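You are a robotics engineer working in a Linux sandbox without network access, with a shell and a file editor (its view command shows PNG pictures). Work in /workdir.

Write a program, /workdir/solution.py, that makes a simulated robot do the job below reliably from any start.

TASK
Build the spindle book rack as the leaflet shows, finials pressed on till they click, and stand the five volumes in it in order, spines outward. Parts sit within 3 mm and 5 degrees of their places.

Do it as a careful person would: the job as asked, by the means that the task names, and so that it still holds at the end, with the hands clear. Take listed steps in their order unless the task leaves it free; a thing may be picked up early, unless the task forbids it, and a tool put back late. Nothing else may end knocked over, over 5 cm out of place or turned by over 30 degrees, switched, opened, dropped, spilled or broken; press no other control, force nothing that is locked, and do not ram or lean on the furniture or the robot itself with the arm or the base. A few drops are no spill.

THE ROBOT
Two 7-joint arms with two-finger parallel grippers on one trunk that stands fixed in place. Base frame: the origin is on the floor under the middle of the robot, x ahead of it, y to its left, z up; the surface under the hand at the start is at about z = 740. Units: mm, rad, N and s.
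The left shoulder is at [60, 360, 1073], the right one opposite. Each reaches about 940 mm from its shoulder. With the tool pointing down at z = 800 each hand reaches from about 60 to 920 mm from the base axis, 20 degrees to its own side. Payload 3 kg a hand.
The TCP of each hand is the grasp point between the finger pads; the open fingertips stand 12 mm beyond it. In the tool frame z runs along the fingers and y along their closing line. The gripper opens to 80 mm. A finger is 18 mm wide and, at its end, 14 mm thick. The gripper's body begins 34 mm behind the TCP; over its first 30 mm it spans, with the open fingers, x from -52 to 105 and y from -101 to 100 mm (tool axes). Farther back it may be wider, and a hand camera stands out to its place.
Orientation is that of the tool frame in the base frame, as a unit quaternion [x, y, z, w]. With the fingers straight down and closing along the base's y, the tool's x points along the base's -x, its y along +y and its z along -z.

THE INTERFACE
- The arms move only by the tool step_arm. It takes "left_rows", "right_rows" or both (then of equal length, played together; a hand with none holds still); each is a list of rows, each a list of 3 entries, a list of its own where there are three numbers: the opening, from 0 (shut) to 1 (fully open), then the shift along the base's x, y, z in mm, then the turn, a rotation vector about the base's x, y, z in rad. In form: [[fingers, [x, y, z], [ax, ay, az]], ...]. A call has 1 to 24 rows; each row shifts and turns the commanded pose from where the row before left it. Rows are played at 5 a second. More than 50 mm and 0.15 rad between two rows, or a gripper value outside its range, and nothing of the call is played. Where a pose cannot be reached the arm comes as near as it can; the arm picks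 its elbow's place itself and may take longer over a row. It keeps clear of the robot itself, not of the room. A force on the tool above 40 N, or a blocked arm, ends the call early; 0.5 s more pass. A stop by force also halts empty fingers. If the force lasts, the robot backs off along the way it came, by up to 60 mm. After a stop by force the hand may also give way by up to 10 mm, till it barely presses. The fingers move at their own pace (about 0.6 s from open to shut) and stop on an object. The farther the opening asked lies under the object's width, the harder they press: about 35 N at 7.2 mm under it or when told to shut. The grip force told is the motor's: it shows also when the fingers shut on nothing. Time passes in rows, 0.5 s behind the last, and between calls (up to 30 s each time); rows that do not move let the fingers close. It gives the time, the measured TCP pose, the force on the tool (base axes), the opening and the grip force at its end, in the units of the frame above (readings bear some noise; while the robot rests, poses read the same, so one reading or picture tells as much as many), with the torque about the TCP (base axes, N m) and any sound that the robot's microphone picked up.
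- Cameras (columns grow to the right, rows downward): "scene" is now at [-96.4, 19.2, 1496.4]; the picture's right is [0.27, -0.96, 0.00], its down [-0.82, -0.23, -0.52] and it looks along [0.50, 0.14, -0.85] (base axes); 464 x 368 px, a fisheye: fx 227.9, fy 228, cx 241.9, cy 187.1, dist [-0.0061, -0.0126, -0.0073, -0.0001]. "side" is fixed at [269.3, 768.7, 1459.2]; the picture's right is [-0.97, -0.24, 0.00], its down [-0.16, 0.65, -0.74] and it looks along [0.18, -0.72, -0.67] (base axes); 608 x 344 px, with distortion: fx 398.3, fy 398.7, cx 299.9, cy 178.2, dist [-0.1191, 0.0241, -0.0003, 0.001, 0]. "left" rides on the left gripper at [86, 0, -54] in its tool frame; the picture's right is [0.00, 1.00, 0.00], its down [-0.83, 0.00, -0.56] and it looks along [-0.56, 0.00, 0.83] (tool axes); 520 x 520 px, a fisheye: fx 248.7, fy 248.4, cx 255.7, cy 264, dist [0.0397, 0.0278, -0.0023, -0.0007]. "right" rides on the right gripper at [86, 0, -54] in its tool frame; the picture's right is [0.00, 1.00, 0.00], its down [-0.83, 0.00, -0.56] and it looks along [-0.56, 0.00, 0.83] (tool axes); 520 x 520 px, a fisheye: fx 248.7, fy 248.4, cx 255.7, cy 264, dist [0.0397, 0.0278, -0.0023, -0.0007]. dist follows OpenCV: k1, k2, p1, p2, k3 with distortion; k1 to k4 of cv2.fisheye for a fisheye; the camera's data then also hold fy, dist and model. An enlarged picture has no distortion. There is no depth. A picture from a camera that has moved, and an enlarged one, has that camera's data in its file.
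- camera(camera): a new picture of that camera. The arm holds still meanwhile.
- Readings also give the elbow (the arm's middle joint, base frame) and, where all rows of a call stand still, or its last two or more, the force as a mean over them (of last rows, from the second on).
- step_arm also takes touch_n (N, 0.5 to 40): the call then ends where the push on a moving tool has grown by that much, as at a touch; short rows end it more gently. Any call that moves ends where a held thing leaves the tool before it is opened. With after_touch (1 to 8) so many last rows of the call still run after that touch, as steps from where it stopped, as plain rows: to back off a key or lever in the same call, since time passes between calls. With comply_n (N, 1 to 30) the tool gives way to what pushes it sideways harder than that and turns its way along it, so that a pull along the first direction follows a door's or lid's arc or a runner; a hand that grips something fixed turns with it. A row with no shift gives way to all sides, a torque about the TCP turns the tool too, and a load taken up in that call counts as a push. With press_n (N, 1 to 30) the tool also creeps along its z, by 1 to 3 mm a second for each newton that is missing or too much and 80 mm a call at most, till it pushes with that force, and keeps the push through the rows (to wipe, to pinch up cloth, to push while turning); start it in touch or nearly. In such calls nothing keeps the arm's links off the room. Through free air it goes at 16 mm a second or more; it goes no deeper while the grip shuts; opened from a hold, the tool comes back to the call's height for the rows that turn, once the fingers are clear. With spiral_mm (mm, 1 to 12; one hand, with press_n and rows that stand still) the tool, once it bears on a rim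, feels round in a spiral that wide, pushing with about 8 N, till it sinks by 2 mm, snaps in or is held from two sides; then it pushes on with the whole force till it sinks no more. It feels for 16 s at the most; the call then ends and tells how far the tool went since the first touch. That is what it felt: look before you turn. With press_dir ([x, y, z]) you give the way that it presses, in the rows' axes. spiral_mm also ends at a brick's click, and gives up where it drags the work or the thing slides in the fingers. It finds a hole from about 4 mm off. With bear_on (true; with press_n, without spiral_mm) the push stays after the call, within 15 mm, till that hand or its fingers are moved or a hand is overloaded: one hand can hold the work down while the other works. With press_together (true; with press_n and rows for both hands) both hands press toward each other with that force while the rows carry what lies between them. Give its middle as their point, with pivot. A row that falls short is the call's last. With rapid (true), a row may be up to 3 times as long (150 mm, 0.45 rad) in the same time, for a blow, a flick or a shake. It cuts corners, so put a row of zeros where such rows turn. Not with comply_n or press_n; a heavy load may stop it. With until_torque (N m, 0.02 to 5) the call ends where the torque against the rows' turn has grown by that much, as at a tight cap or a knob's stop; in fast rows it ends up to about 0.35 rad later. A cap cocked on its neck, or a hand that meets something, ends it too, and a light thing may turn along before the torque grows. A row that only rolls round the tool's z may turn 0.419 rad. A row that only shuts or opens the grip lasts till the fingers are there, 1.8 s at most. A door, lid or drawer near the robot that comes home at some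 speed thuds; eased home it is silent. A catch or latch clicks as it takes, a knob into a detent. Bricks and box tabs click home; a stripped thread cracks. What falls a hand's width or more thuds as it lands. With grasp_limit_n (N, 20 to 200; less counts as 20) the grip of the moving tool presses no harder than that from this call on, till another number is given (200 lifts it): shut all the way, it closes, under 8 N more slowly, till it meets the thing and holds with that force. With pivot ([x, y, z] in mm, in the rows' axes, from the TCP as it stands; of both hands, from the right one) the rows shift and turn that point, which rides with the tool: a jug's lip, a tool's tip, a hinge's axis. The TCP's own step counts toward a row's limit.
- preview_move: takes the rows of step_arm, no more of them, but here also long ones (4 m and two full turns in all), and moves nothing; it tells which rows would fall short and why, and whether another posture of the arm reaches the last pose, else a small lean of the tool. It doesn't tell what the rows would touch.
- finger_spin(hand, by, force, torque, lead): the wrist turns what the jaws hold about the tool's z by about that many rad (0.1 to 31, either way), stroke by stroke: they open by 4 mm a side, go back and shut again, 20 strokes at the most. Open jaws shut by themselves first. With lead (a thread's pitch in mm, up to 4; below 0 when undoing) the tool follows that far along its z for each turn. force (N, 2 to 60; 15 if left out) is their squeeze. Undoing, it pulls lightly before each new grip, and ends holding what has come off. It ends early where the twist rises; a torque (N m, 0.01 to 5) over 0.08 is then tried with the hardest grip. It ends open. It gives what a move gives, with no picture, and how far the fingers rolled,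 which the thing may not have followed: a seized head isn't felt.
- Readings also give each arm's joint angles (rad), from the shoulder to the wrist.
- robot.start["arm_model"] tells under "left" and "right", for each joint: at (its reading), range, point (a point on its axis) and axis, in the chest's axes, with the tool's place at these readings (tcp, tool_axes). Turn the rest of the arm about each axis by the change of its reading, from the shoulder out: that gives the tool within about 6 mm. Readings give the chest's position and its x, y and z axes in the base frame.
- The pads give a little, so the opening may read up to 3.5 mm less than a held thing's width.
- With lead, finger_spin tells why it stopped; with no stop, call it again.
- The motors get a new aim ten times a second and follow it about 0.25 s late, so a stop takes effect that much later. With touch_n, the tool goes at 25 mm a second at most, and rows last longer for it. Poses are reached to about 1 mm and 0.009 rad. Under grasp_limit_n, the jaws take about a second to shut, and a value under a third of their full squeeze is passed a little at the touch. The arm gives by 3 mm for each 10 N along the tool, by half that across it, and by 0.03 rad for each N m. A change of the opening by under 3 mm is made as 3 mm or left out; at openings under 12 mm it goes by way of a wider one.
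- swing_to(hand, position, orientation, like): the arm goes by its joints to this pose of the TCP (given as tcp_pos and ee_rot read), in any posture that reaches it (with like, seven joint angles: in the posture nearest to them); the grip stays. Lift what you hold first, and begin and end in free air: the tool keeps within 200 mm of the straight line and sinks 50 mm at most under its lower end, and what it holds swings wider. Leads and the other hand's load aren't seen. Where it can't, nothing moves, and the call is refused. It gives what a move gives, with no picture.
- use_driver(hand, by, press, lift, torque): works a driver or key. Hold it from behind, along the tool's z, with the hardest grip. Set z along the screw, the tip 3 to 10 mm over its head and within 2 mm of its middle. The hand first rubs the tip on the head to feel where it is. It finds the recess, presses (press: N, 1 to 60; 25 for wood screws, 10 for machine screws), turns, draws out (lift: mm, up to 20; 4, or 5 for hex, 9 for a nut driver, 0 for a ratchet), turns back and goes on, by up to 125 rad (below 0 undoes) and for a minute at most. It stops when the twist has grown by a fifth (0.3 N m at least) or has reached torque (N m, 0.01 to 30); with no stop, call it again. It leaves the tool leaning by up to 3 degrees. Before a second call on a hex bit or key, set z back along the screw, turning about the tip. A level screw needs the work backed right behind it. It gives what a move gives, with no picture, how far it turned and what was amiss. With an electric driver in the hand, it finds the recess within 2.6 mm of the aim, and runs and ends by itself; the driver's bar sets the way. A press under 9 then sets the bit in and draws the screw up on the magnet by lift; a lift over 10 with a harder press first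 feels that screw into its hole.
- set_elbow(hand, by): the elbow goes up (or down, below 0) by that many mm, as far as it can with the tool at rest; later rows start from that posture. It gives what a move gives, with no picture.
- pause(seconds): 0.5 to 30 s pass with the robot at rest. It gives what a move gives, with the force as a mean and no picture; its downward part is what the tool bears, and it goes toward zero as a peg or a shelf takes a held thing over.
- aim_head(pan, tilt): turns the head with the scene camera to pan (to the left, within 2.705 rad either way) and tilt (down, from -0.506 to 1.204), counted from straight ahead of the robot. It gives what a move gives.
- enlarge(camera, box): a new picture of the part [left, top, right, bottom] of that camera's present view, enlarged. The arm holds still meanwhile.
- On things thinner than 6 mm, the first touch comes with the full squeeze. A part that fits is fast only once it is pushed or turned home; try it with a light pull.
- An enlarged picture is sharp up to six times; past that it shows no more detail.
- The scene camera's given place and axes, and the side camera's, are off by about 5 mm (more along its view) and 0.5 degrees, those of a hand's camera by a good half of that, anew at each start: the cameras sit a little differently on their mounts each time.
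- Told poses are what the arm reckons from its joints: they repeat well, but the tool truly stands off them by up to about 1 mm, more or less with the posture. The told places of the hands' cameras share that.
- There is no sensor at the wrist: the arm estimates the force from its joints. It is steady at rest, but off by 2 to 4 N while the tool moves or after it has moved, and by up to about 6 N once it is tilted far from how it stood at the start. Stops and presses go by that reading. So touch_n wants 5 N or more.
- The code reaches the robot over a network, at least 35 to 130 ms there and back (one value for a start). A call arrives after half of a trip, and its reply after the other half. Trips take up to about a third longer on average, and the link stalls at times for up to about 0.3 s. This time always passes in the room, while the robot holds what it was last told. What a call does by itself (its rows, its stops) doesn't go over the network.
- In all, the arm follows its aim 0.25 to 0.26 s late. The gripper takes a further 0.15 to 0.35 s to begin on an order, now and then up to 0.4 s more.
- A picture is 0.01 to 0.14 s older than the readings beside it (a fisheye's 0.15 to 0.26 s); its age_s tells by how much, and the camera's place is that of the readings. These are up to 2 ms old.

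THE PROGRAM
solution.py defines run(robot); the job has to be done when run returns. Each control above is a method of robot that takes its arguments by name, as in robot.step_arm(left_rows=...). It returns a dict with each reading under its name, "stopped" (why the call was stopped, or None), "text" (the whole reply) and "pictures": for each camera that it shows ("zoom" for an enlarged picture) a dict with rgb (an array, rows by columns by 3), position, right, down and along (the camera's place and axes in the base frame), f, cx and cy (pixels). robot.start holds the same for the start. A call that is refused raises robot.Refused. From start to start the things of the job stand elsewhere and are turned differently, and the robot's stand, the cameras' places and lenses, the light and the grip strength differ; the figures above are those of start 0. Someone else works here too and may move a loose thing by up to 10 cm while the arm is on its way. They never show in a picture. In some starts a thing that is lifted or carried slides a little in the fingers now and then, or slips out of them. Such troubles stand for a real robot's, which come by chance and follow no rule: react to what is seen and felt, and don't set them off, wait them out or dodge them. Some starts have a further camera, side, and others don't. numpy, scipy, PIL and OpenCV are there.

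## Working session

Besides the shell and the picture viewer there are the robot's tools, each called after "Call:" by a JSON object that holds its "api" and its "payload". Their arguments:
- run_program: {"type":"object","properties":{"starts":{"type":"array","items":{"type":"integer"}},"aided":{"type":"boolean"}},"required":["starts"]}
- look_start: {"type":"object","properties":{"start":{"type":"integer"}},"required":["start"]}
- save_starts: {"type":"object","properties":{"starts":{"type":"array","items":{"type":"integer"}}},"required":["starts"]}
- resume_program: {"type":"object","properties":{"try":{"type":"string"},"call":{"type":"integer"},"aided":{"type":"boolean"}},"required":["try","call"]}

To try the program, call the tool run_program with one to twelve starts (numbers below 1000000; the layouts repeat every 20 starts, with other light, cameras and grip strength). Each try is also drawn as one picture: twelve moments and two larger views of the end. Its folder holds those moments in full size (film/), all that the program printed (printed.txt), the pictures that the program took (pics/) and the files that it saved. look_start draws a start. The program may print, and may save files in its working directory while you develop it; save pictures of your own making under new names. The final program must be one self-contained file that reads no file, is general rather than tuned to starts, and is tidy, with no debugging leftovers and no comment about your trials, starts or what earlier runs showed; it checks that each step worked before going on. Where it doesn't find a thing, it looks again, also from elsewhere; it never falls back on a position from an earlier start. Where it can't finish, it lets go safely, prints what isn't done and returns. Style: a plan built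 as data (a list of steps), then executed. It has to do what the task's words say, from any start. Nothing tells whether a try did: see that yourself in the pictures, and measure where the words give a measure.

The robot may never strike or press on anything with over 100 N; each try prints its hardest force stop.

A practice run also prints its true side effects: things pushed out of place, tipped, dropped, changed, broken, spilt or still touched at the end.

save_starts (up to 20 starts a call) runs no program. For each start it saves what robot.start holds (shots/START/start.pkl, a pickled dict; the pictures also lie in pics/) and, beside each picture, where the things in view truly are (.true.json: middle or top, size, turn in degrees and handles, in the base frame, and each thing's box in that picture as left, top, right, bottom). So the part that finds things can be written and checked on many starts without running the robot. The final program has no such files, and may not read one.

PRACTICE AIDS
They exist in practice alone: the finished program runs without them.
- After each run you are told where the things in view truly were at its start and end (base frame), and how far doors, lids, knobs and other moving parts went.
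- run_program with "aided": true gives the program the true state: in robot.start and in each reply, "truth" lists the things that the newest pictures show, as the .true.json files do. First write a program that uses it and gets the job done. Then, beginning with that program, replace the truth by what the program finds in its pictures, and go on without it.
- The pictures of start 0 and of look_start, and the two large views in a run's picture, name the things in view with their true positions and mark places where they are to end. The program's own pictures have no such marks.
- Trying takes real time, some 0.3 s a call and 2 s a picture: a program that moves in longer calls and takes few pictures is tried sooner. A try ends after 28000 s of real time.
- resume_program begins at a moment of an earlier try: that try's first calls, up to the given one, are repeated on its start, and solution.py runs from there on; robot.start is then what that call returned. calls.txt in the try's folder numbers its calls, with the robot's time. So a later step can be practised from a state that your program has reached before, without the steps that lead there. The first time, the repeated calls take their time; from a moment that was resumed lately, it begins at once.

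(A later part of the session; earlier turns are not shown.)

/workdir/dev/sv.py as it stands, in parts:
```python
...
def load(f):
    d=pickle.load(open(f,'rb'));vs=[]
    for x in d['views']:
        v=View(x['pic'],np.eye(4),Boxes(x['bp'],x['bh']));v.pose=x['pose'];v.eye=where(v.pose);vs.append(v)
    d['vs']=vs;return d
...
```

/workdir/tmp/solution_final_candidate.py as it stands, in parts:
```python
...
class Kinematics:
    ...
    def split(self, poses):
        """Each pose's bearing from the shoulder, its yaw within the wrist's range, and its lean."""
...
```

```bash
cd /workdir; sed -n 1870,2541p solution.py
```

```text
        """Brings the hand to goal, with the other one out of its way."""
        self.park(self.hands[hand is self.hands[0]])
        self.straighten(hand)
        self.move(hand, goal)

    def look_from(self, hand, x, y, z):
        self.travel(hand, hand.upright_at((x, y, z)))
        return hand.look()

    # ------------------------------------------------------------ looking round

    def find_base(self):
        hand = self.hands[0]
        for x, y in ((400, -40), (520, 60), (400, 200), (520, -200)):
            found = find_rack(self.world, [self.look_from(hand, x, y, 1080)], WHOLE_TABLE, 2.5)
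            if found.support > SEEN:
                self.world.rack = found.pose
                return
        raise Trouble("the base is not to be seen")

    def calibrate(self, hand):
        x, y, _ = where(self.world.rack)
        station = hand.upright_at((min(x - 60, 620), y, 980))
        base_views, finger_views = [], []
        for roll, opening in ((0, 80), (80, 24), (160, 52)):
            hand.set_fingers(opening)
            self.travel(hand, station @ turn(Z, hand.side * roll))
            base_views.append(hand.look(BASE.boxes.grown(15).at(self.world.rack).corners()))
            finger_views.append((hand.look(fingers(hand.gap)[::3].grown(8).at(hand.pose).corners()), hand.gap))
        found = calibrate_camera(hand, self.world.rack, base_views, finger_views)
        if found.support < 0.65:
            raise Trouble(f"the {hand.name} camera could not be calibrated")
        self.world.rack = found.pose

    def tour(self, hand):
        """Views of the hand's side of the table."""
        x, y, _ = where(self.world.rack)
        hand.set_fingers(80)
        stations = ([(-20, 20), (-130, 90), (-10, 260), (-240, 150)] if hand.side > 0 else
                    [(-20, -20), (-130, -90), (-10, -250), (-20, -440), (-200, -420), (-240, -150)])
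        return [self.look_from(hand, x + dx, y + dy, 1000) for dx, dy in stations]

    def survey(self):
        world = self.world = World()
        self.find_base()
        tours = []
        for hand in self.hands:
            self.calibrate(hand)
            tours.append(self.tour(hand))
        right, left = tours
        for part in ("divider", "spindle"):
            world.things += [Thing(part, pose) for pose in find_holder(world, right, part)]
        world.things += name_volumes(world, left, find_holder(world, left, "volume"), table_tint(world, left))
        find_backdrop(world, right[:3] + left[:2])
        find_missing(world, right + left)
        find_spots(world, right + left, table_tint(world, right + left))

    def look_round(self):
        """Checks all that is known of the loose parts, and looks for those that are missing."""
        world = self.world
        views = [view for hand in self.hands for view in self.tour(hand)]
        for thing in world.lying():
            found = fit(thing.kind.shape, thing.pose, views, (1.5, 1.5, 1.5, 1, 1, 1), world.screens(thing))
            if found.support < GLIMPSED:
                world.lose(thing)
        find_missing(world, views)

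    def views_of(self, boxes):
        """Enlarged views of what lies in these boxes, from several sides."""
        x, y, _ = boxes.middle()
        hand, views = self.hands[bool(y > self.world.rack[1, 3])], []
        hand.set_fingers(80)
        for dx, dy in ((-60, 0), (30, -110), (90, 0), (30, 110)):
            with contextlib.suppress(Trouble):
                self.travel(hand, hand.upright_at((min(x + dx, self.world.leaflet[0, 3] - 70), y + dy, 1010)))
                views.append(hand.look(boxes.corners()))
        if len(views) < 2:
            raise Trouble("the hand does not get a view")
        return views

    def examine_rails(self):
        """Finds out which way round each loose short rail lies."""
        for thing in self.world.loose("short rail"):
            if not thing.examined:
                found = match_short_rail(thing.pose, self.views_of(thing.boxes.grown(12)), self.world.screens(thing))
                self.confirm(thing, found)
                thing.examined = True

    def confirm(self, thing, found):
        """Takes a thing to lie as it was found, unless it is not to be seen there."""
        unmoved = distance(found.pose, thing.pose) < 2.5
        if found.support < (GLIMPSED if unmoved or self.world.over_rack(thing) else SEEN):
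            self.world.lose(thing)
            raise Trouble(f"the {thing.part} is not where it was")
        thing.pose = found.pose

    def search(self, lost, reach):
        """Looks for a lost part within reach of where it was, and makes sure of it from close by."""
        world, shape = self.world, lost.kind.shape
        low, high = around(shift(*lost.boxes.middle()), reach)
        views = self.views_of(Boxes.spanning((low[0], high[0], low[1], high[1], TABLE, TABLE + 90)))
        for thing in world.loose():
            if world.lodged(thing) and length(thing.boxes.middle()[:2] - lost.boxes.middle()[:2]) < 120:
                find_leaning(world, views, thing)
        for match in find_fallen(world, views, lost.kind, (low, high))[:3]:
            if match.support > 0.3:
                close = self.views_of(shape.boxes.grown(12).at(match.pose))
                found = best(match_fallen(shape, match.pose @ guise, close, world.screens(), doubt)
                             for guise in lost.kind.guises() for doubt in (0.3, 1))
                new = not world.knows(lost.kind, found.pose)
                if new and found.support > GLIMPSED and world.holds_up(shape.boxes, found, 4):
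                    return world.add(lost.part, levelled(shape, found.pose))

    def recover(self, count):
        """Gets the hands clear after a trouble, and finds out how things stand."""
        world = self.world
        for hand in self.hands:
            hand.settle()
            if hand.dropped():
                hand.load.pose = hand.load_pose()
                world.lose(hand.load)
                hand.load = None
            if not hand.load and hand.opening == 0:
                hand.set_fingers(hand.gap + Grip.play)
            if hand.body().gaps(hand.pose, world.obstacles(hand.load))[0] < 10:
                hand.rise(LOOK_RISE)
        if len(world.spots) and not any(hand.load for hand in self.hands):
            with contextlib.suppress(Trouble):
                self.travel(self.hands[0], self.hands[0].upright_at((*where(world.rack)[:2] - (70, 0), 1020)))
                self.watch_rack(self.hands[0])
            for thing in world.lost[::-1]:
                if world.missing(thing.part):
                    self.search(thing, 110 + 40 * (count % 3))
            if any(map(world.missing, KINDS)):
                self.look_round()
            world.lost = [thing for thing in world.lost if world.missing(thing.part)]

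    def attempt(self, step, *arguments):
        """Does a step of the plan; after a trouble it takes stock and tries again, content with less and less room."""
        urgency = 0
        for hand in self.hands:
            hand.setbacks.clear()
        for count in range(TRIES):
            for hand in self.hands:
                hand.clearance = np.interp(urgency, (2, 6), (2, -1))
            try:
                if count:
                    self.recover(count - 1)
                return step(self, *arguments)
            except (Trouble, self.robot.Refused) as trouble:
                urgency += 3 if isinstance(trouble, Cramped) else 1
                if count == TRIES - 1:
                    raise

    # ------------------------------------------------------------ taking and leaving

    def measure(self, thing, views):
        shape, screens = thing.kind.shape, self.world.screens(thing)
        if shape is FINIAL and thing.pose[2, 2] < 0.7:
            self.confirm(thing, match_finial(thing.pose, views, screens))
        else:
            self.confirm(thing, match_resting(shape, levelled(shape, thing.pose), views, screens))

    def sight(self, hand, thing):
        """Measures a thing from close by."""
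        self.measure(thing, [hand.look(thing.boxes.grown(12).corners())])

    def approach(self, thing, way, opening):
        """Brings the hand close over a thing, and gives the way's tool pose for where the thing is then seen."""
        hand, planned = way.hand, thing.pose
        hand.set_fingers(opening)
        if thing.kind.shape is LONG_RAIL:
            self.travel(hand, hand.framing(above(way.tool, 2 * LOOK_RISE), thing.boxes.corners()))
            self.sight(hand, thing)
            self.move(hand, above(way.tool, 2 * LOOK_RISE))
        else:
            self.travel(hand, above(way.tool, LOOK_RISE))
            self.sight(hand, thing)
        tool = thing.pose @ inverse(planned) @ way.tool
        if distance(tool, way.tool) > 5 or angle(tool, way.tool) > 12:
            raise Trouble(f"the {thing.part} lies otherwise than it did")
        hand.line(above(tool, 25))
        return tool

    def moved_along(self, hand, thing):
        """Whether a rail has been moved along itself since it was seen. The jaws cannot feel that; its ends show it."""
        ends, pose, screens = RAIL_ENDS.get(thing.kind.shape), hand.load_pose(), self.world.screens(thing)
        if ends is None or pose[2, 2] < 0.99:
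            return False
        view = hand.look()
        edges = moved(ends.outline(apply(inverse(pose), view.eye)), pose)
        return (view.shows(edges[edges[:, 5].any(1), 0], screens).sum() >= 12
                and fit(ends, pose, [view], (1.5, 1, 1, 0, 0, 0), screens).support < GLIMPSED)

    def grasp(self, thing, way):
        """Shuts the jaws on a thing where it stands."""
        hand, thing.pose = way.hand, way.target
        tool = self.approach(thing, way, way.grip.width + way.grip.play)
        if not hand.feel_to(tool, 8, 8, 4 - hand.clearance):
            hand.give_up(tool, f"the fingers met something on their way to the {thing.part}", 3)
        hand.set_fingers(0)
        miss = inverse(hand.pose) @ thing.pose @ way.grip.pose
        miss = frame(where(miss) * (1, 0, 1), spin(rotvec(miss[:3, :3]) * Y))  # the jaws square the rest
        hand.width, hand.held = way.grip.width, miss @ inverse(way.grip.pose)
        if not -3.5 < hand.gap - hand.width < 2 or self.moved_along(hand, thing):
            self.world.lose(thing)
            hand.give_up(tool, f"the jaws missed the {thing.part}", 3)

    def take(self, thing, way):
        hand = way.hand
        self.grasp(thing, way)
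        hand.load, hand.knocked, hand.source = thing, False, Way(0.0, hand, tool=hand.pose, target=hand.load_pose())
        if hand.line(above(hand.pose, 25), 8):
            raise Trouble(f"the {thing.part} did not come along")

    def let_go(self, hand):
        thing = hand.load
        thing.pose, hand.load = hand.load_pose(), None
        hand.set_fingers(hand.width + LEAVE_PLAY)
        hand.rise(max(LOOK_RISE, thing.boxes.corners()[:, 2].max() + 10 - fingers(hand.gap).lowest(hand.pose)))
        return thing

    def set_down(self, way):
        hand = way.hand
        self.travel(hand, shift(z=25) @ way.tool)
        hand.look()
        hand.line(shift(z=-1) @ way.target @ inverse(hand.held), 4, touch_n=6)
        thing = self.let_go(hand)
        thing.pose = way.target
        self.sight(hand, thing)

    def relocate(self, thing, take, leave):
        self.take(thing, take)
        self.set_down(leave)

    def empty_hands(self):
        for hand in self.hands:
            if hand.load:
                self.set_down(hand.source)

    # ------------------------------------------------------------ the rack

    def measure_rack(self, views, about=np.eye(4), enough=0.33):
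        """Fits the rack to the views, most closely at the pose about in its own frame; gives whether it is there."""
        world = self.world
        firm = [seat for seat in SEATS if seat not in VOLUME_SEATS]
        start = shift(z=TABLE - world.rack[2, 3]) @ world.rack @ about
        found = fit(world.rack_shape(firm).at(inverse(about)), start, views, (2, 2, 0.6, 0, 0, 0.8),
                    world.screens(BASE, *map(world.seated, firm)))
        if found.support > enough:
            world.move_rack(found.pose @ inverse(about))
        return found.support > enough

    def watch_rack(self, hand):
        """Looks whether the rack stands where it stood, and else for where it has gone."""
        world, before = self.world, self.world.rack
        views = [hand.look()]
        if not self.measure_rack(views, enough=SEEN):
            found = find_rack(world, views, around(before, 130))
            for dx, dy in ((-130, 0), (-40, 100), (-40, -100)):
                if found.support < (GLIMPSED if distance(found.pose, before) < 5 else SEEN):
                    views.append(self.look_from(hand, *where(before)[:2] + (dx, dy), 1080))
                    found = find_rack(world, views, around(before, 130))
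            if found.support < GLIMPSED:
                raise Trouble("the rack is not to be seen")
            if distance(found.pose, before) + angle(found.pose, before) > 6:
                world.move_rack(found.pose)
            self.measure_rack(views)
        return len(views) == 1 and distance(before, world.rack) < 5 and angle(before, world.rack) < 2

    def draw_rack(self, goal):
        world = self.world
        way = way_to_draw(world, self.hands, goal)
        if way.cost == np.inf:
            raise Cramped("there is no room for the fingers behind the base")
        hand, hook = way.hand, inverse(world.rack) @ way.tool
        hand.set_fingers(80)
        self.travel(hand, shift(z=100) @ way.tool)
        if not self.watch_rack(hand):
            raise Trouble("the rack is not where it was")
        self.move(hand, shift(z=25) @ world.rack @ hook)
        if not hand.feel_to(world.rack @ hook, 5, 8, 4):
            raise Trouble("the fingers met something behind the base")
        tools = rack_path(world.rack, shift(-HOOK_PLAY - 6) @ goal) @ hook
        hand.play(list(tools), touch_n=35)
        world.move_rack(shift(HOOK_PLAY + 5) @ flat(*where(hand.pose @ inverse(hook))[:2], TABLE, heading(goal)))
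        hand.line(shift(HOOK_PLAY + 2) @ hand.pose)
        hand.rise(100)
        self.watch_rack(hand)

    def push(self, thing, way):
        """Pushes a thing over the table with the fingers behind it."""
        hand, motion = way.hand, way.target @ inverse(thing.pose)
        tool = self.approach(thing, way, way.grip.width)
        if not hand.feel_to(tool, 3, 6, 2.5):
            hand.give_up(tool, f"the fingers did not get behind the {thing.part}", 3)
        start = hand.pose
        hand.line(motion @ start, 8, touch_n=15)
        thing.pose = shift(*where(hand.pose)[:2] - where(start)[:2]) @ thing.pose
        hand.rise(LOOK_RISE)
        self.sight(hand, thing)

    def roll(self, thing, way):
        """Rolls a rail onto its next face: a fingertip bears on its edge and follows it down as the foot slips back."""
< truncated lines 305-377 >
... """Sees to it that the hands will have room at every seat and every loose part."""
        self.empty_hands()
        self.examine_rails()
        for _ in range(4):
            goal = roomy_pose(self.world, self.hands)
            self.clear(goal)
            if distance(goal, self.world.rack) < 1:
                return
            self.draw_rack(goal)

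    # ------------------------------------------------------------ fitting the parts

    def fetch(self, seat):
        """Takes a part for this seat, first of all one that lies on the rack, and gives the hand that holds it."""
        world = self.world
        self.examine_rails()
        things = [thing for thing in world.loose(seat.part) if world.over_rack(thing)]
        if not things and not shortlist(lambda hand: ways_to_seat(world, hand, seat), self.hands):
            self.make_room()
        things = things or world.loose(seat.part)
        if not things:
            raise Trouble(f"no {seat.part} is to be seen")
        for _ in range(5):
            way, thing = min(((direct_way(world, self.hands, thing, seat), thing) for thing in things),
                             key=lambda pair: pair[0].cost + world.place_in_line(pair[1]))
            if way.cost < np.inf:
                self.take(thing, way)
                return way.hand
            if not (any(self.put_within_reach(thing, world, seat) for thing in things) or any(map(self.tip, things))):
                break
        rack = world.rack
        with contextlib.suppress(Cramped):
            if any(thing in world.lying() for thing in things):
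                self.make_room()
        for thing in things if distance(rack, world.rack) < 5 else ():
            self.stir(thing)
            if 0.1 < thing.pose[2, 2] < 0.99:  # what leans may have slid down since it was seen
                world.lose(thing)
            elif thing.kind.shape is FINIAL:  # from afar its two ends look much alike
                self.measure(thing, self.views_of(thing.boxes.grown(12)))
        raise Cramped(f"the {seat.part} cannot be got at")

    def bring(self, hand, seat):
        """Carries the load to above its seat, and gives the way to let it down."""
        world, thing = self.world, hand.load
        for _ in range(3):
            way = cheapest(ways_to_seat(world, hand, seat, thing, [Grip(inverse(hand.held), hand.width)]))
            if way.cost == np.inf:
                self.empty_hands()
                raise Cramped(f"there is no room for the hand at the {seat.name}")
            way.target = inverse(world.rack) @ way.target
            height = max(CLEAR_HEIGHTS[seat in VOLUME_SEATS] - hand.body().lowest(way.tool), thing.kind.mouth + 25)
            self.travel(hand, shift(z=height) @ way.tool)
            if self.watch_rack(hand):
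                return way
        raise Trouble("the rack does not stay in its place")

    def over(self, hand, way, height):
        """The tool's pose that holds the load that far over its seat."""
        return shift(z=height) @ self.world.rack @ way.target @ inverse(hand.held)

    def misplacement(self, hand, way):
        """The load's pose, counted from its seat."""
        return inverse(self.world.rack @ way.target) @ hand.load_pose()

    def look_at_mouth(self, hand, way):
        kind = hand.load.kind
        return hand.look(kind.shape.boxes.grown(14).at(self.world.rack @ way.target @ shift(z=kind.mouth)).corners())

    def measure_pin(self, views, seat):
        """Shifts the rack to where the views show the pin of this finial's seat; gives whether they do."""
        world = self.world
        found = fit(PIN, world.rack @ seat.pose, views, (2.5, 2.5, 1, 0, 0, 0))
        if found.support > GLIMPSED:
            world.move_rack(found.pose @ inverse(seat.pose))
        return found.support > GLIMPSED

    def aim(self, hand, seat, way):
        """Brings the load squarely over the mouth of its seat."""
        world, mouth = self.world, hand.load.kind.mouth
        self.move(hand, self.over(hand, way, mouth + 16))
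        sides = []
        if seat in RAIL_SEATS + FINIAL_SEATS:
            for aside in (-25, 25):
                pose = self.over(hand, way, mouth + 16) @ shift(y=aside)
                if hand.body().gaps(pose, world.obstacles(hand.load))[0] > 6:
                    hand.line(pose)
                    sides.append(self.look_at_mouth(hand, way))
            hand.line(self.over(hand, way, mouth + 16))
        for height in (8, 5, 5):
            views = sides + [self.look_at_mouth(hand, way)]
            if not (self.measure_pin(views, seat) if seat in FINIAL_SEATS else self.measure_rack(views, seat.pose)):
                raise Trouble("the rack is not where it was")
            error = self.misplacement(hand, way)
            if height == 5 and length(error[:2, 3]) < 0.8 and angle(error, np.eye(4)) < 1.2:
                break
            hand.line(self.over(hand, way, mouth + height))

    def slot(self, hand, way):
        """Feels a divider into its slot, and gives whether it went in. It is tipped for the near corner of its foot to
        enter first, and that is drawn to the slot's end before the far corner follows."""
        place = self.world.rack @ way.target
        near = -np.sign(place[0, 1])
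        stages = [(41.5, 18, 4), (41.5, 12, 4), (47.5, 12, 4), (47, 11, 0), (45.3, 8, 0), (45, way.release, 0)]
        path = [step for a, b in zip(stages, stages[1:]) for step in np.linspace(a, b, 4, endpoint=False)] + stages[-1:]
        from_corner = shift(y=-near * 45) @ inverse(hand.held)
        for aside in (0, 1.3, -1.3, 2.6, -2.6):
            tools = [place @ shift(aside, near * y, z) @ turn(X, -near * tilt) @ from_corner for y, z, tilt in path]
            hand.line(tools[0])
            hand.play(tools[1:], touch_n=10)
            if hand.pose[2, 3] - tools[-1][2, 3] < 3.5:
                hand.knocked |= hand.pose[2, 3] - tools[-1][2, 3] > 1.5
                return True
        return False

    def insert(self, hand, way):
        """Feels the load into its seat, and gives whether it went in. A rail may tip in the jaws instead. Once a short
        one is on both pins it is drawn outward and to the front, for the lap joint's shoulders to pass each other."""
        kind, outward = hand.load.kind, np.sign(way.target[0, 3])
        drawn = self.world.rack[:2, :2] @ (2 * outward, -2.3) * (kind.shape is SHORT_RAIL)
        for aside in [(0, 0)] + [far * side[:2] for far in (1.5, 3) for side in (X, -X, Y, -Y)]:
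            target = shift(*aside) @ self.over(hand, way, 0)
            hand.line(shift(z=kind.mouth + 2) @ target)
            heights = np.linspace(kind.mouth, way.release, 7)
            hand.play([shift(*drawn * (z < 11.5), z) @ target for z in heights], touch_n=14)
            if kind.shape in (LONG_RAIL, SHORT_RAIL):
                hand.knocked = True
                self.look_at_mouth(hand, way)
            error = self.misplacement(hand, way)
            highest = apply(error, [-56 * X, 56 * X])[:, 2].max()
            if highest < max(0.6 * kind.mouth, way.release + 3.5) and angle(error, np.eye(4)) < 3.5:
                return True
        return False

    def shelve(self, hand, way):
        """Feels a volume into its bay and lets it down, leaning it for the finger to get past the one to its left."""
        mouth = hand.load.kind.mouth
        for aside in (0, 2, -2, 4, -4):
            place = self.world.rack @ way.target @ shift(aside)
            hand.line(place @ shift(z=mouth + 2) @ inverse(hand.held))
            if not hand.line(place @ shift(z=26) @ inverse(hand.held), 4, touch_n=10):
                break
            hand.rise(5)
        else:
            return False
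        for lean in (1, 2) if any(map(self.world.seated, VOLUME_SEATS)) else (0,):
            tool = place @ shift(-0.4 * lean) @ turn(Y, lean) @ inverse(hand.held)
            hand.line(shift(z=24) @ tool)
            hand.line(shift(z=0.5) @ tool, 4, touch_n=8)
            if hand.pose[2, 3] - tool[2, 3] < 5:
                break
        return True

    def push_on(self, hand, way):
        """Feels a finial onto its pin along the camera's line of sight, pushes it home and gives whether it went on."""
        mouth, target = hand.load.kind.mouth, self.over(hand, way, 0)
        sight = unit(np.cross(target[:3, 1], Z))
        for off in (0, 1.3, -1.3, 2.6, -2.6, 3.9, -3.9):
            tool = shift(*off * sight) @ target
            hand.line(shift(z=mouth + 3) @ tool)
            hand.line(tool, 2, touch_n=7)
            if hand.pose[2, 3] - target[2, 3] < 3.2:
                hand.line(shift(z=-11) @ tool, 1.5, touch_n=28)
                return True
            hand.rise(target[2, 3] + mouth + 3 - hand.pose[2, 3])
        return False

    def inspect(self, hand, seat):
        """The pose of the part in this seat, counted from its place; None if it is not seen there."""
        world, thing = self.world, self.world.seated(seat)
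        view = hand.look(thing.kind.shape.boxes.grown(25).at(thing.pose).corners())
        self.measure_rack([view], seat.pose)
        if seat in VOLUME_SEATS:
            found = fit(thing.kind.shape, thing.pose, [view], (1.5, 3, 1, 0.5, 1.5, 1), world.screens(thing))
        else:
            found = refit(thing.kind.shape, thing.pose, [view], (1.5, 3, 3, 3, 3, 1), [shift(z=z) for z in (0, 6, 12)],
                          world.screens(thing))
        return inverse(thing.pose) @ found.pose if found.support > GLIMPSED else None

    def place(self, seat):
        """Puts a part into this seat, and gives whether it plainly sits right. A lap joint hides that from view, and
        a divider that met something may have tipped in its slot."""
        if any(hand.load and hand.load.part != seat.part for hand in self.hands):
            self.empty_hands()
        hand = next((hand for hand in self.hands if hand.load), None) or self.fetch(seat)
        clicks = hand.clicks
        lower = {DIVIDER: self.slot, FINIAL: self.push_on}.get(hand.load.kind.shape, self.insert)
        lower = self.shelve if seat in VOLUME_SEATS else lower
        for _ in range(2):
            way = self.bring(hand, seat)
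            self.aim(hand, seat, way)
            if lower(hand, way):
                break
            hand.rise(20)
        else:
            self.empty_hands()
            raise Trouble(f"the {seat.name} does not go in")
        thing = self.let_go(hand)
        thing.seat, thing.pose = seat, self.world.rack @ seat.pose
        plain = {"divider": not hand.knocked, "short rail": False, "finial": hand.clicks > clicks}.get(seat.part, True)
        return plain and seat.holds(self.inspect(hand, seat))

    def press(self, seat):
        """Presses a part home with the shut fingers. Gives how much too high it is felt to sit, and how it is seen."""
        world, thing = self.world, self.world.seated(seat)
        way = way_to_press(world, self.hands, thing)
        if way.cost == np.inf:
            raise Cramped(f"there is no room to press on the {seat.name}")
        hand, tool = way.hand, inverse(world.rack) @ way.tool
        hand.set_fingers(0)
        self.travel(hand, shift(z=LOOK_RISE) @ way.tool)
        self.watch_rack(hand)
        self.move(hand, shift(z=LOOK_RISE) @ world.rack @ tool)
        self.inspect(hand, seat)
        tool = world.rack @ tool
        hand.line(shift(z=20) @ tool)
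        hand.line(shift(z=-14) @ tool, 2, touch_n=32 if seat in FINIAL_SEATS else 12)
        felt = hand.pose[2, 3] - tool[2, 3]
        hand.line(shift(z=LOOK_RISE) @ tool)
        return felt, self.inspect(hand, seat)

    def install(self, seat):
        """Sees to it that this seat has its part, and that the part sits right."""
        world = self.world
        if not world.seated(seat) and self.place(seat):
            return
        thing, (felt, seen) = world.seated(seat), self.press(seat)
        if -6 < felt < 2.8 and (seat not in VOLUME_SEATS or seen is None or seat.holds(seen)):
            return
        if felt <= -6 or seen is None:
            world.lose(thing)
            raise Trouble(f"the {seat.name} is not in its place")
        if seat not in FINIAL_SEATS or length(seen[:2, 3]) > 7:  # pulling at a finial on its pin would wreck the rack
            thing.seat, thing.pose, thing.examined = None, thing.pose @ seen, False
        raise Trouble(f"the {seat.name} does not sit right")

    def dig_out(self, thing):
        """Gets a thing that lies in the rack back onto the table, and first the fitted parts that are in the way.
        One that is due next and can be taken is left there."""
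        world = self.world
        out = blockers(world, self.hands, thing)
        due = next(seat for seat in SEATS if not world.seated(seat))
        for part in out + [thing] if out or thing.part != due.part else ():
            self.empty_hands()
            seat, part.seat = part.seat or first_seat(world, part), None
            if not self.put_within_reach(part, world.before(seat, world.rack, part), seat):
                self.stir(part)
                raise Cramped(f"the {part.part} cannot be got out of the rack")

    def build_up_to(self, seat):
        """Fills this seat, and before it those whose parts had to come out again."""
        world = self.world
        for thing in world.loose():
            if world.over_rack(thing) and not any(thing is hand.load for hand in self.hands):
                self.dig_out(thing)
        for due in SEATS[:SEATS.index(seat) + 1]:
            if due is seat or not world.seated(due):
                self.install(due)

    def withdraw(self):
        self.empty_hands()
        for hand in self.hands:
            self.park(hand)

    def abandon(self):
        """Puts any load back, or else down on what lies under it, and takes the hands away."""
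        with contextlib.suppress(Trouble, self.robot.Refused):
            self.attempt(Job.withdraw)
        for hand in self.hands:
            with contextlib.suppress(Trouble, self.robot.Refused):
                if hand.load:
                    hand.line(shift(z=TABLE - hand.body().lowest(hand.pose)) @ hand.pose, 5, touch_n=6)
                    self.let_go(hand)


# ---------------------------------------------------------------- the plan

PLAN = [
    ("find the parts", Job.survey),
    ("make room for the hands", Job.make_room),
    *[(f"fit {seat.name}", Job.build_up_to, seat) for seat in SEATS],
    ("take the hands away", Job.withdraw),
]


def run(robot):
    job = Job(robot)
    for done, (name, *step) in enumerate(PLAN):
        try:
            job.attempt(*step)
        except Exception as trouble:  # whatever it was, the hands let go safely
            job.abandon()
            print(f"Could not {name}: {trouble}.")
            print("Not done:", ", ".join(name for name, *_ in PLAN[done:]))
            return
    print("The rack is built and the five volumes stand in it.")
```

```bash
cd /workdir; ls tmp | tail -50; ls dev | head -80; cat runs/092_start470/printed.txt; cat runs/092_start470/pics/015_zoom.json
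```

```text
mont.py
names.py
o.png
o1.png
o2.png
odds.py
p1.py
probe.py
probe_draw.py
q2.py
s1.py
solution_final_candidate.py
solution_plain_080.py
src_bak1
src_bak10
src_bak11
src_bak12
src_bak13
src_bak2
src_bak3
src_bak4
src_bak5
src_bak6
src_bak7
src_bak8
src_bak9
t1.py
t10.py
t11.py
t12.py
t13.py
t2.py
t3.py
t4.py
t5.py
t6.py
t7.py
t8.py
t9.py
t_err.py
t_lose.py
t_tow.py
until.py
until2.py
v1.py
w1.py
w2.py
w346.pkl
worlds.pkl
worlds.py
books.py
build.sh
d.py
dbg.py
dry.py
dry2.sh
ed.py
f.sh
f1.py
f2.py
f3.py
f4.py
fall.py
k.py
lg.sh
loads.py
m.py
py
r.py
rails.py
res.py
resume.py
slips.py
sm.sh
src
stats.py
sv.py
t1.py
t_collect.py
t_drop.py
t_go.py
t_main.py
t_stress.py
t_survey.py
t_tip.py
t_x.py
tb.py
u.py
w.py
x0.py
x1.py
The rack is built and the five volumes stand in it.
{"position": [524.7, 54.5, 1034.0], "right": [0.0019, 1.0, -0.0002], "down": [0.8281, -0.0015, 0.5605], "along": [0.5605, -0.0012, -0.8281], "f": 452.8, "cx": 249.9, "cy": 329.4, "age_s": 0.229}
```

```bash
cd /workdir; cat > tmp/final_b.py <<'EOF'
import glob, json, os, numpy as np
for d in sorted(glob.glob('runs/092_*')):
    rows=[]
    for j in sorted(glob.glob(d+'/pics/*.json'), key=lambda p:int(os.path.basename(p).split('_')[0])):
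        n,c=os.path.basename(j)[:-5].split('_')
        if int(n)==0: continue
        m=json.load(open(j))
        rows.append((int(n),c,m.get('position')))
    # groups of close looks from the search height
    groups=[];cur=[]
    for n,c,p in rows:
        hit = p is not None and c=='zoom' and abs(p[2]-1064)<1.0
        if hit: cur.append((n,p))
        elif cur: groups.append(cur);cur=[]
    if cur: groups.append(cur)
    tours=[n for n,c,p in rows if p is not None and c!='zoom' and abs(p[2]-1054)<0.8]
    print(d[-3:], 'pics',len(rows),'close-look groups',[(g[0][0],len(g)) for g in groups if len(g)>=2],'tour pics',len(tours))
EOF
python3 tmp/final_b.py
```

```text
470 pics 195 close-look groups [(139, 8), (534, 3), (552, 8)] tour pics 10
471 pics 199 close-look groups [(133, 3), (158, 4), (679, 8), (872, 8)] tour pics 10
472 pics 166 close-look groups [(129, 6)] tour pics 9
473 pics 178 close-look groups [(121, 8)] tour pics 7
474 pics 174 close-look groups [(122, 8)] tour pics 9
475 pics 202 close-look groups [(124, 8)] tour pics 9
476 pics 197 close-look groups [(130, 8), (776, 7), (869, 4)] tour pics 9
477 pics 167 close-look groups [(136, 3), (160, 4)] tour pics 10
478 pics 202 close-look groups [(125, 7), (492, 8), (603, 12)] tour pics 10
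479 pics 183 close-look groups [(152, 7)] tour pics 9
480 pics 180 close-look groups [(121, 8)] tour pics 10
481 pics 200 close-look groups [(140, 4), (164, 3), (509, 12), (661, 12)] tour pics 10
```

```bash
cd /workdir; cat > tmp/final_c.py <<'EOF'
import glob, json, os, numpy as np
from PIL import Image, ImageDraw
events=[(470,534),(471,679),(471,872),(476,776),(476,869),(478,492),(478,603),(481,509),(481,661)]
S=250
def pics(s):
    out=[]
    for p in glob.glob(f'runs/092_start{s}/pics/*.png'):
        n=int(os.path.basename(p).split('_')[0])
        if n: out.append((n,p))
    return sorted(out)
for name,ev in (('c1',events[:5]),('c2',events[5:])):
    im=Image.new('RGB',(S*8,S*len(ev)))
    dr=ImageDraw.Draw(im)
    for r,(s,n) in enumerate(ev):
        P=pics(s); i=[k for k,(m,_) in enumerate(P) if m==n][0]
        idx=[i-5,i-4,i-3,i-2,i-1,i,i+4,i+6]
        for c,k in enumerate(idx):
            a=Image.open(P[k][1]).convert('RGB'); a.thumbnail((S,S)) if max(a.size)>S else None
            im.paste(a,(c*S,r*S)); dr.text((c*S+3,r*S+3),f'{s} {os.path.basename(P[k][1])[:-4]}',fill=(255,255,0))
    im.save(f'tmp/final_{name}.png')
EOF
python3 tmp/final_c.py
```

```text
(no output)
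```

View /workdir/tmp/final_c1.png

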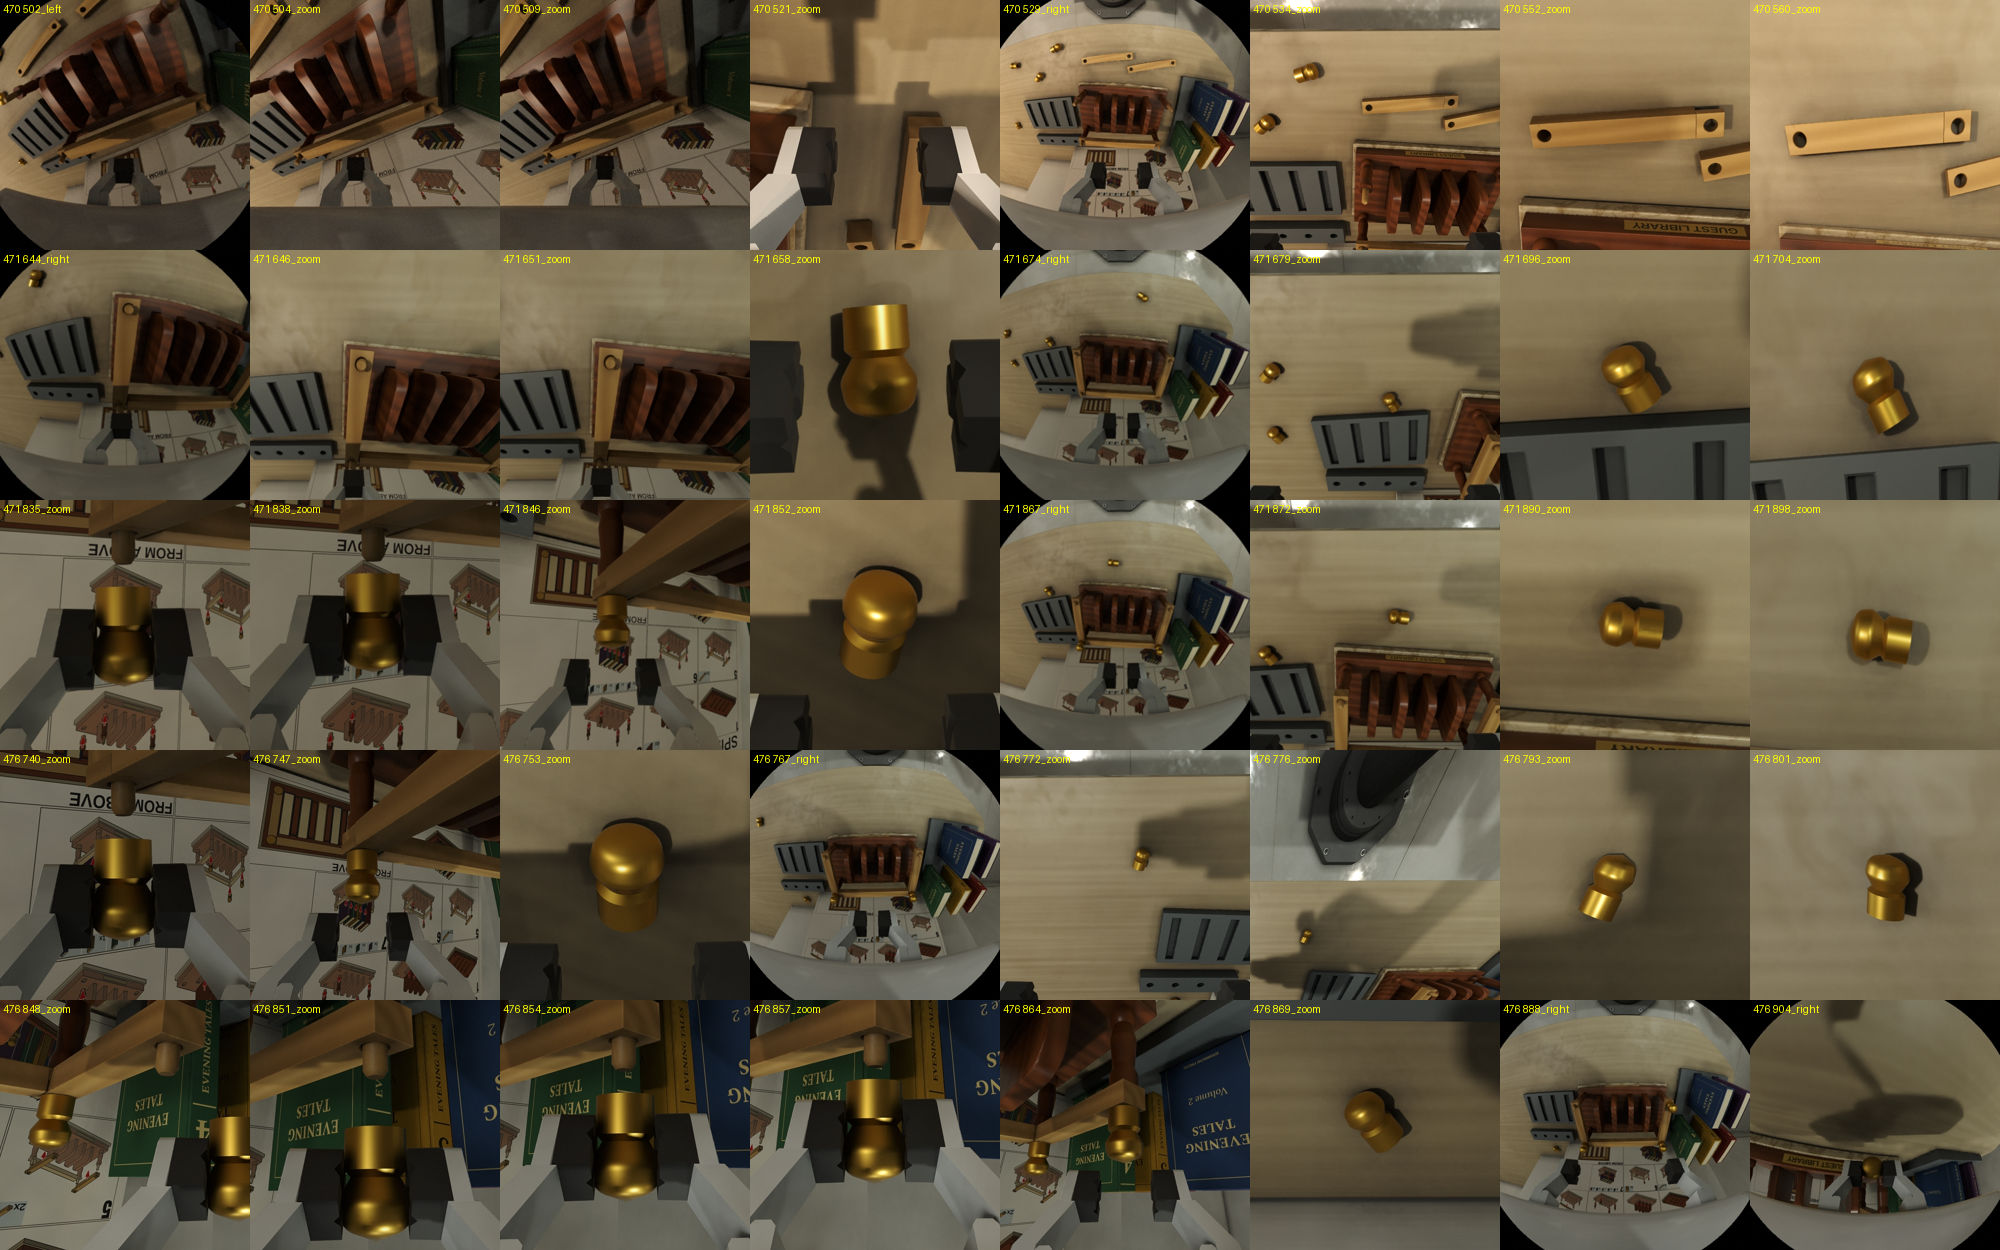

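View /workdir/tmp/final_c2.png

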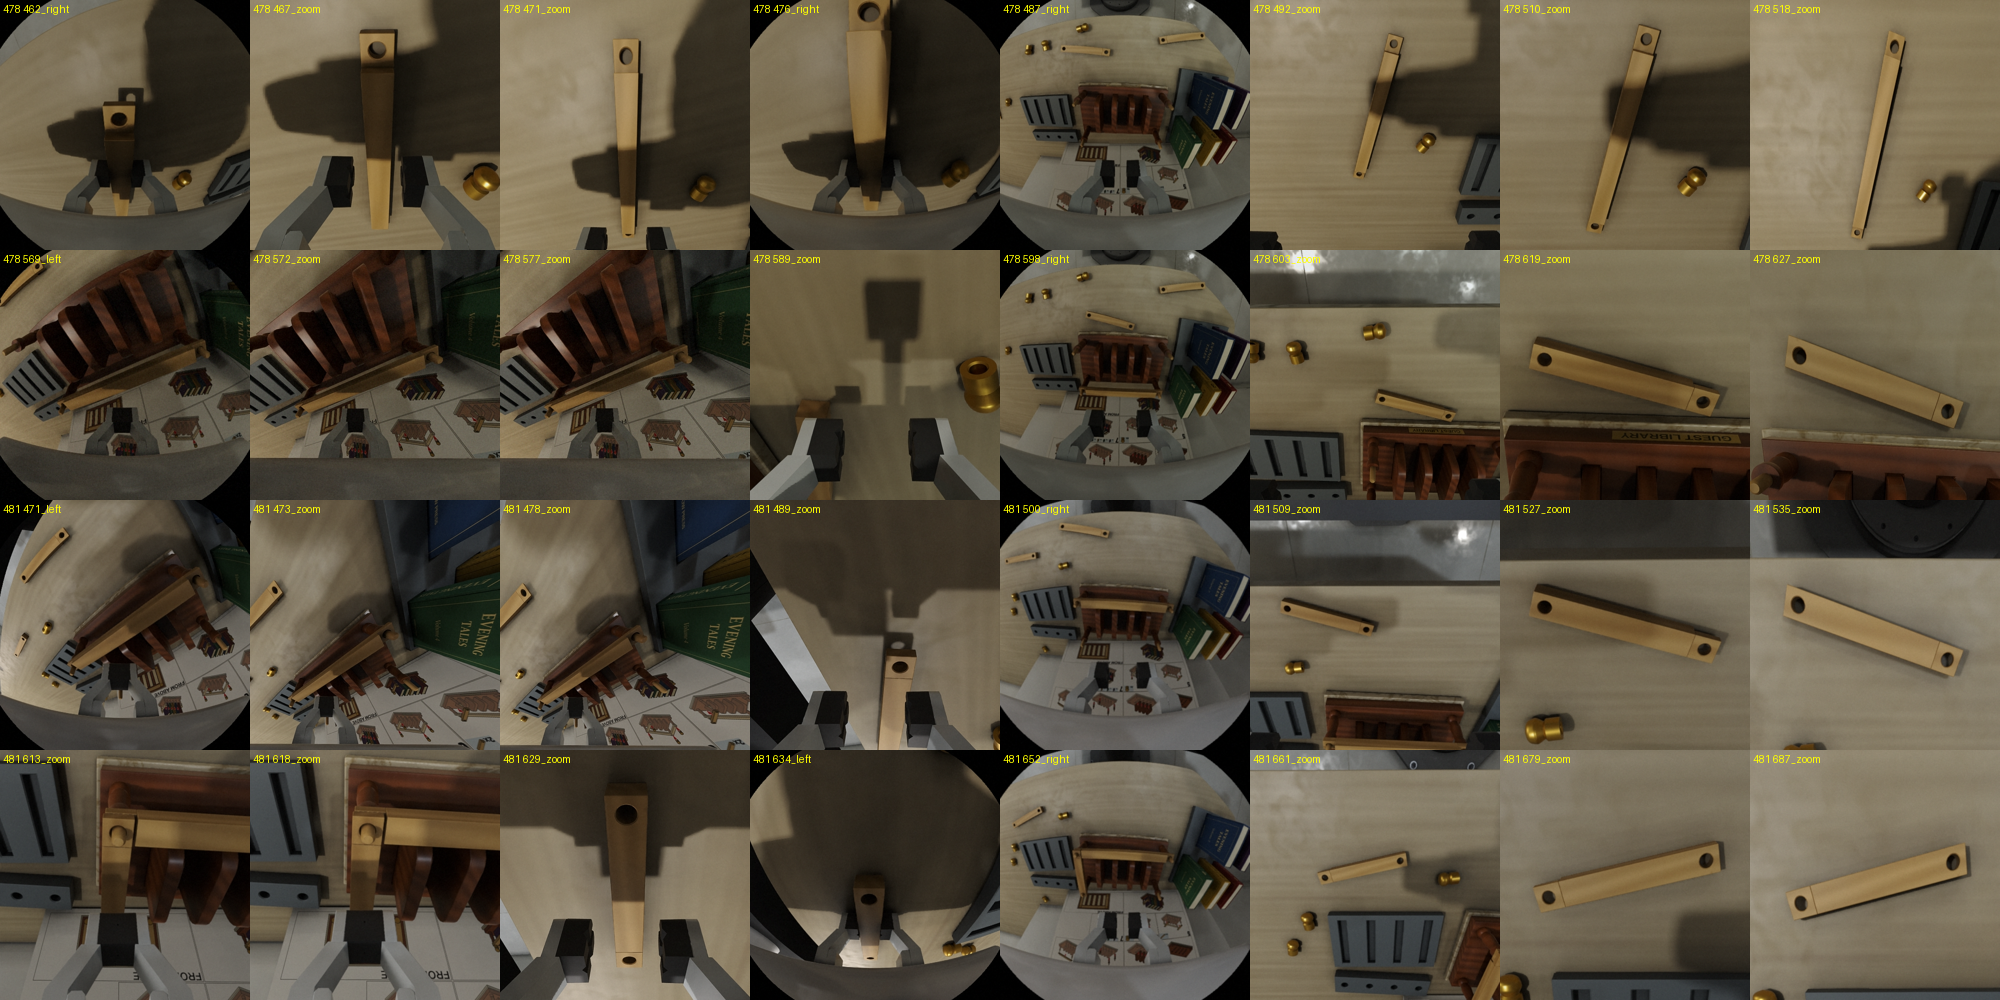

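```bash
cd /workdir; cat > tmp/final_d.py <<'EOF'
import glob, json, os, numpy as np
from PIL import Image, ImageDraw
import cv2
S=330
runs=sorted(glob.glob('runs/092_*'))
im=Image.new('RGB',(S*6,S*4)); dr=ImageDraw.Draw(im)
for r,d in enumerate(runs):
    P=sorted((int(os.path.basename(p).split('_')[0]),p) for p in glob.glob(d+'/pics/*.png'))
    wide=[(n,p) for n,p in P if n and not p.endswith('zoom.png')]
    for c,(n,p) in enumerate([wide[-5],wide[-4]]):
        a=Image.open(p).convert('RGB').resize((S,S),Image.LANCZOS)
        a=Image.fromarray((255*(np.asarray(a)/255.)**0.65).astype('uint8'))
        x,y=((r%3)*2+c)*S,(r//3)*S
        im.paste(a,(x,y)); dr.text((x+3,y+3),f'{d[-3:]} {os.path.basename(p)[:-4]}',fill=(255,255,0))
im.save('tmp/final_d.png')
print(Image.open(glob.glob(runs[0]+'/film/11*')[0]).size)
EOF
python3 tmp/final_d.py
```

```text
(640, 400)
```

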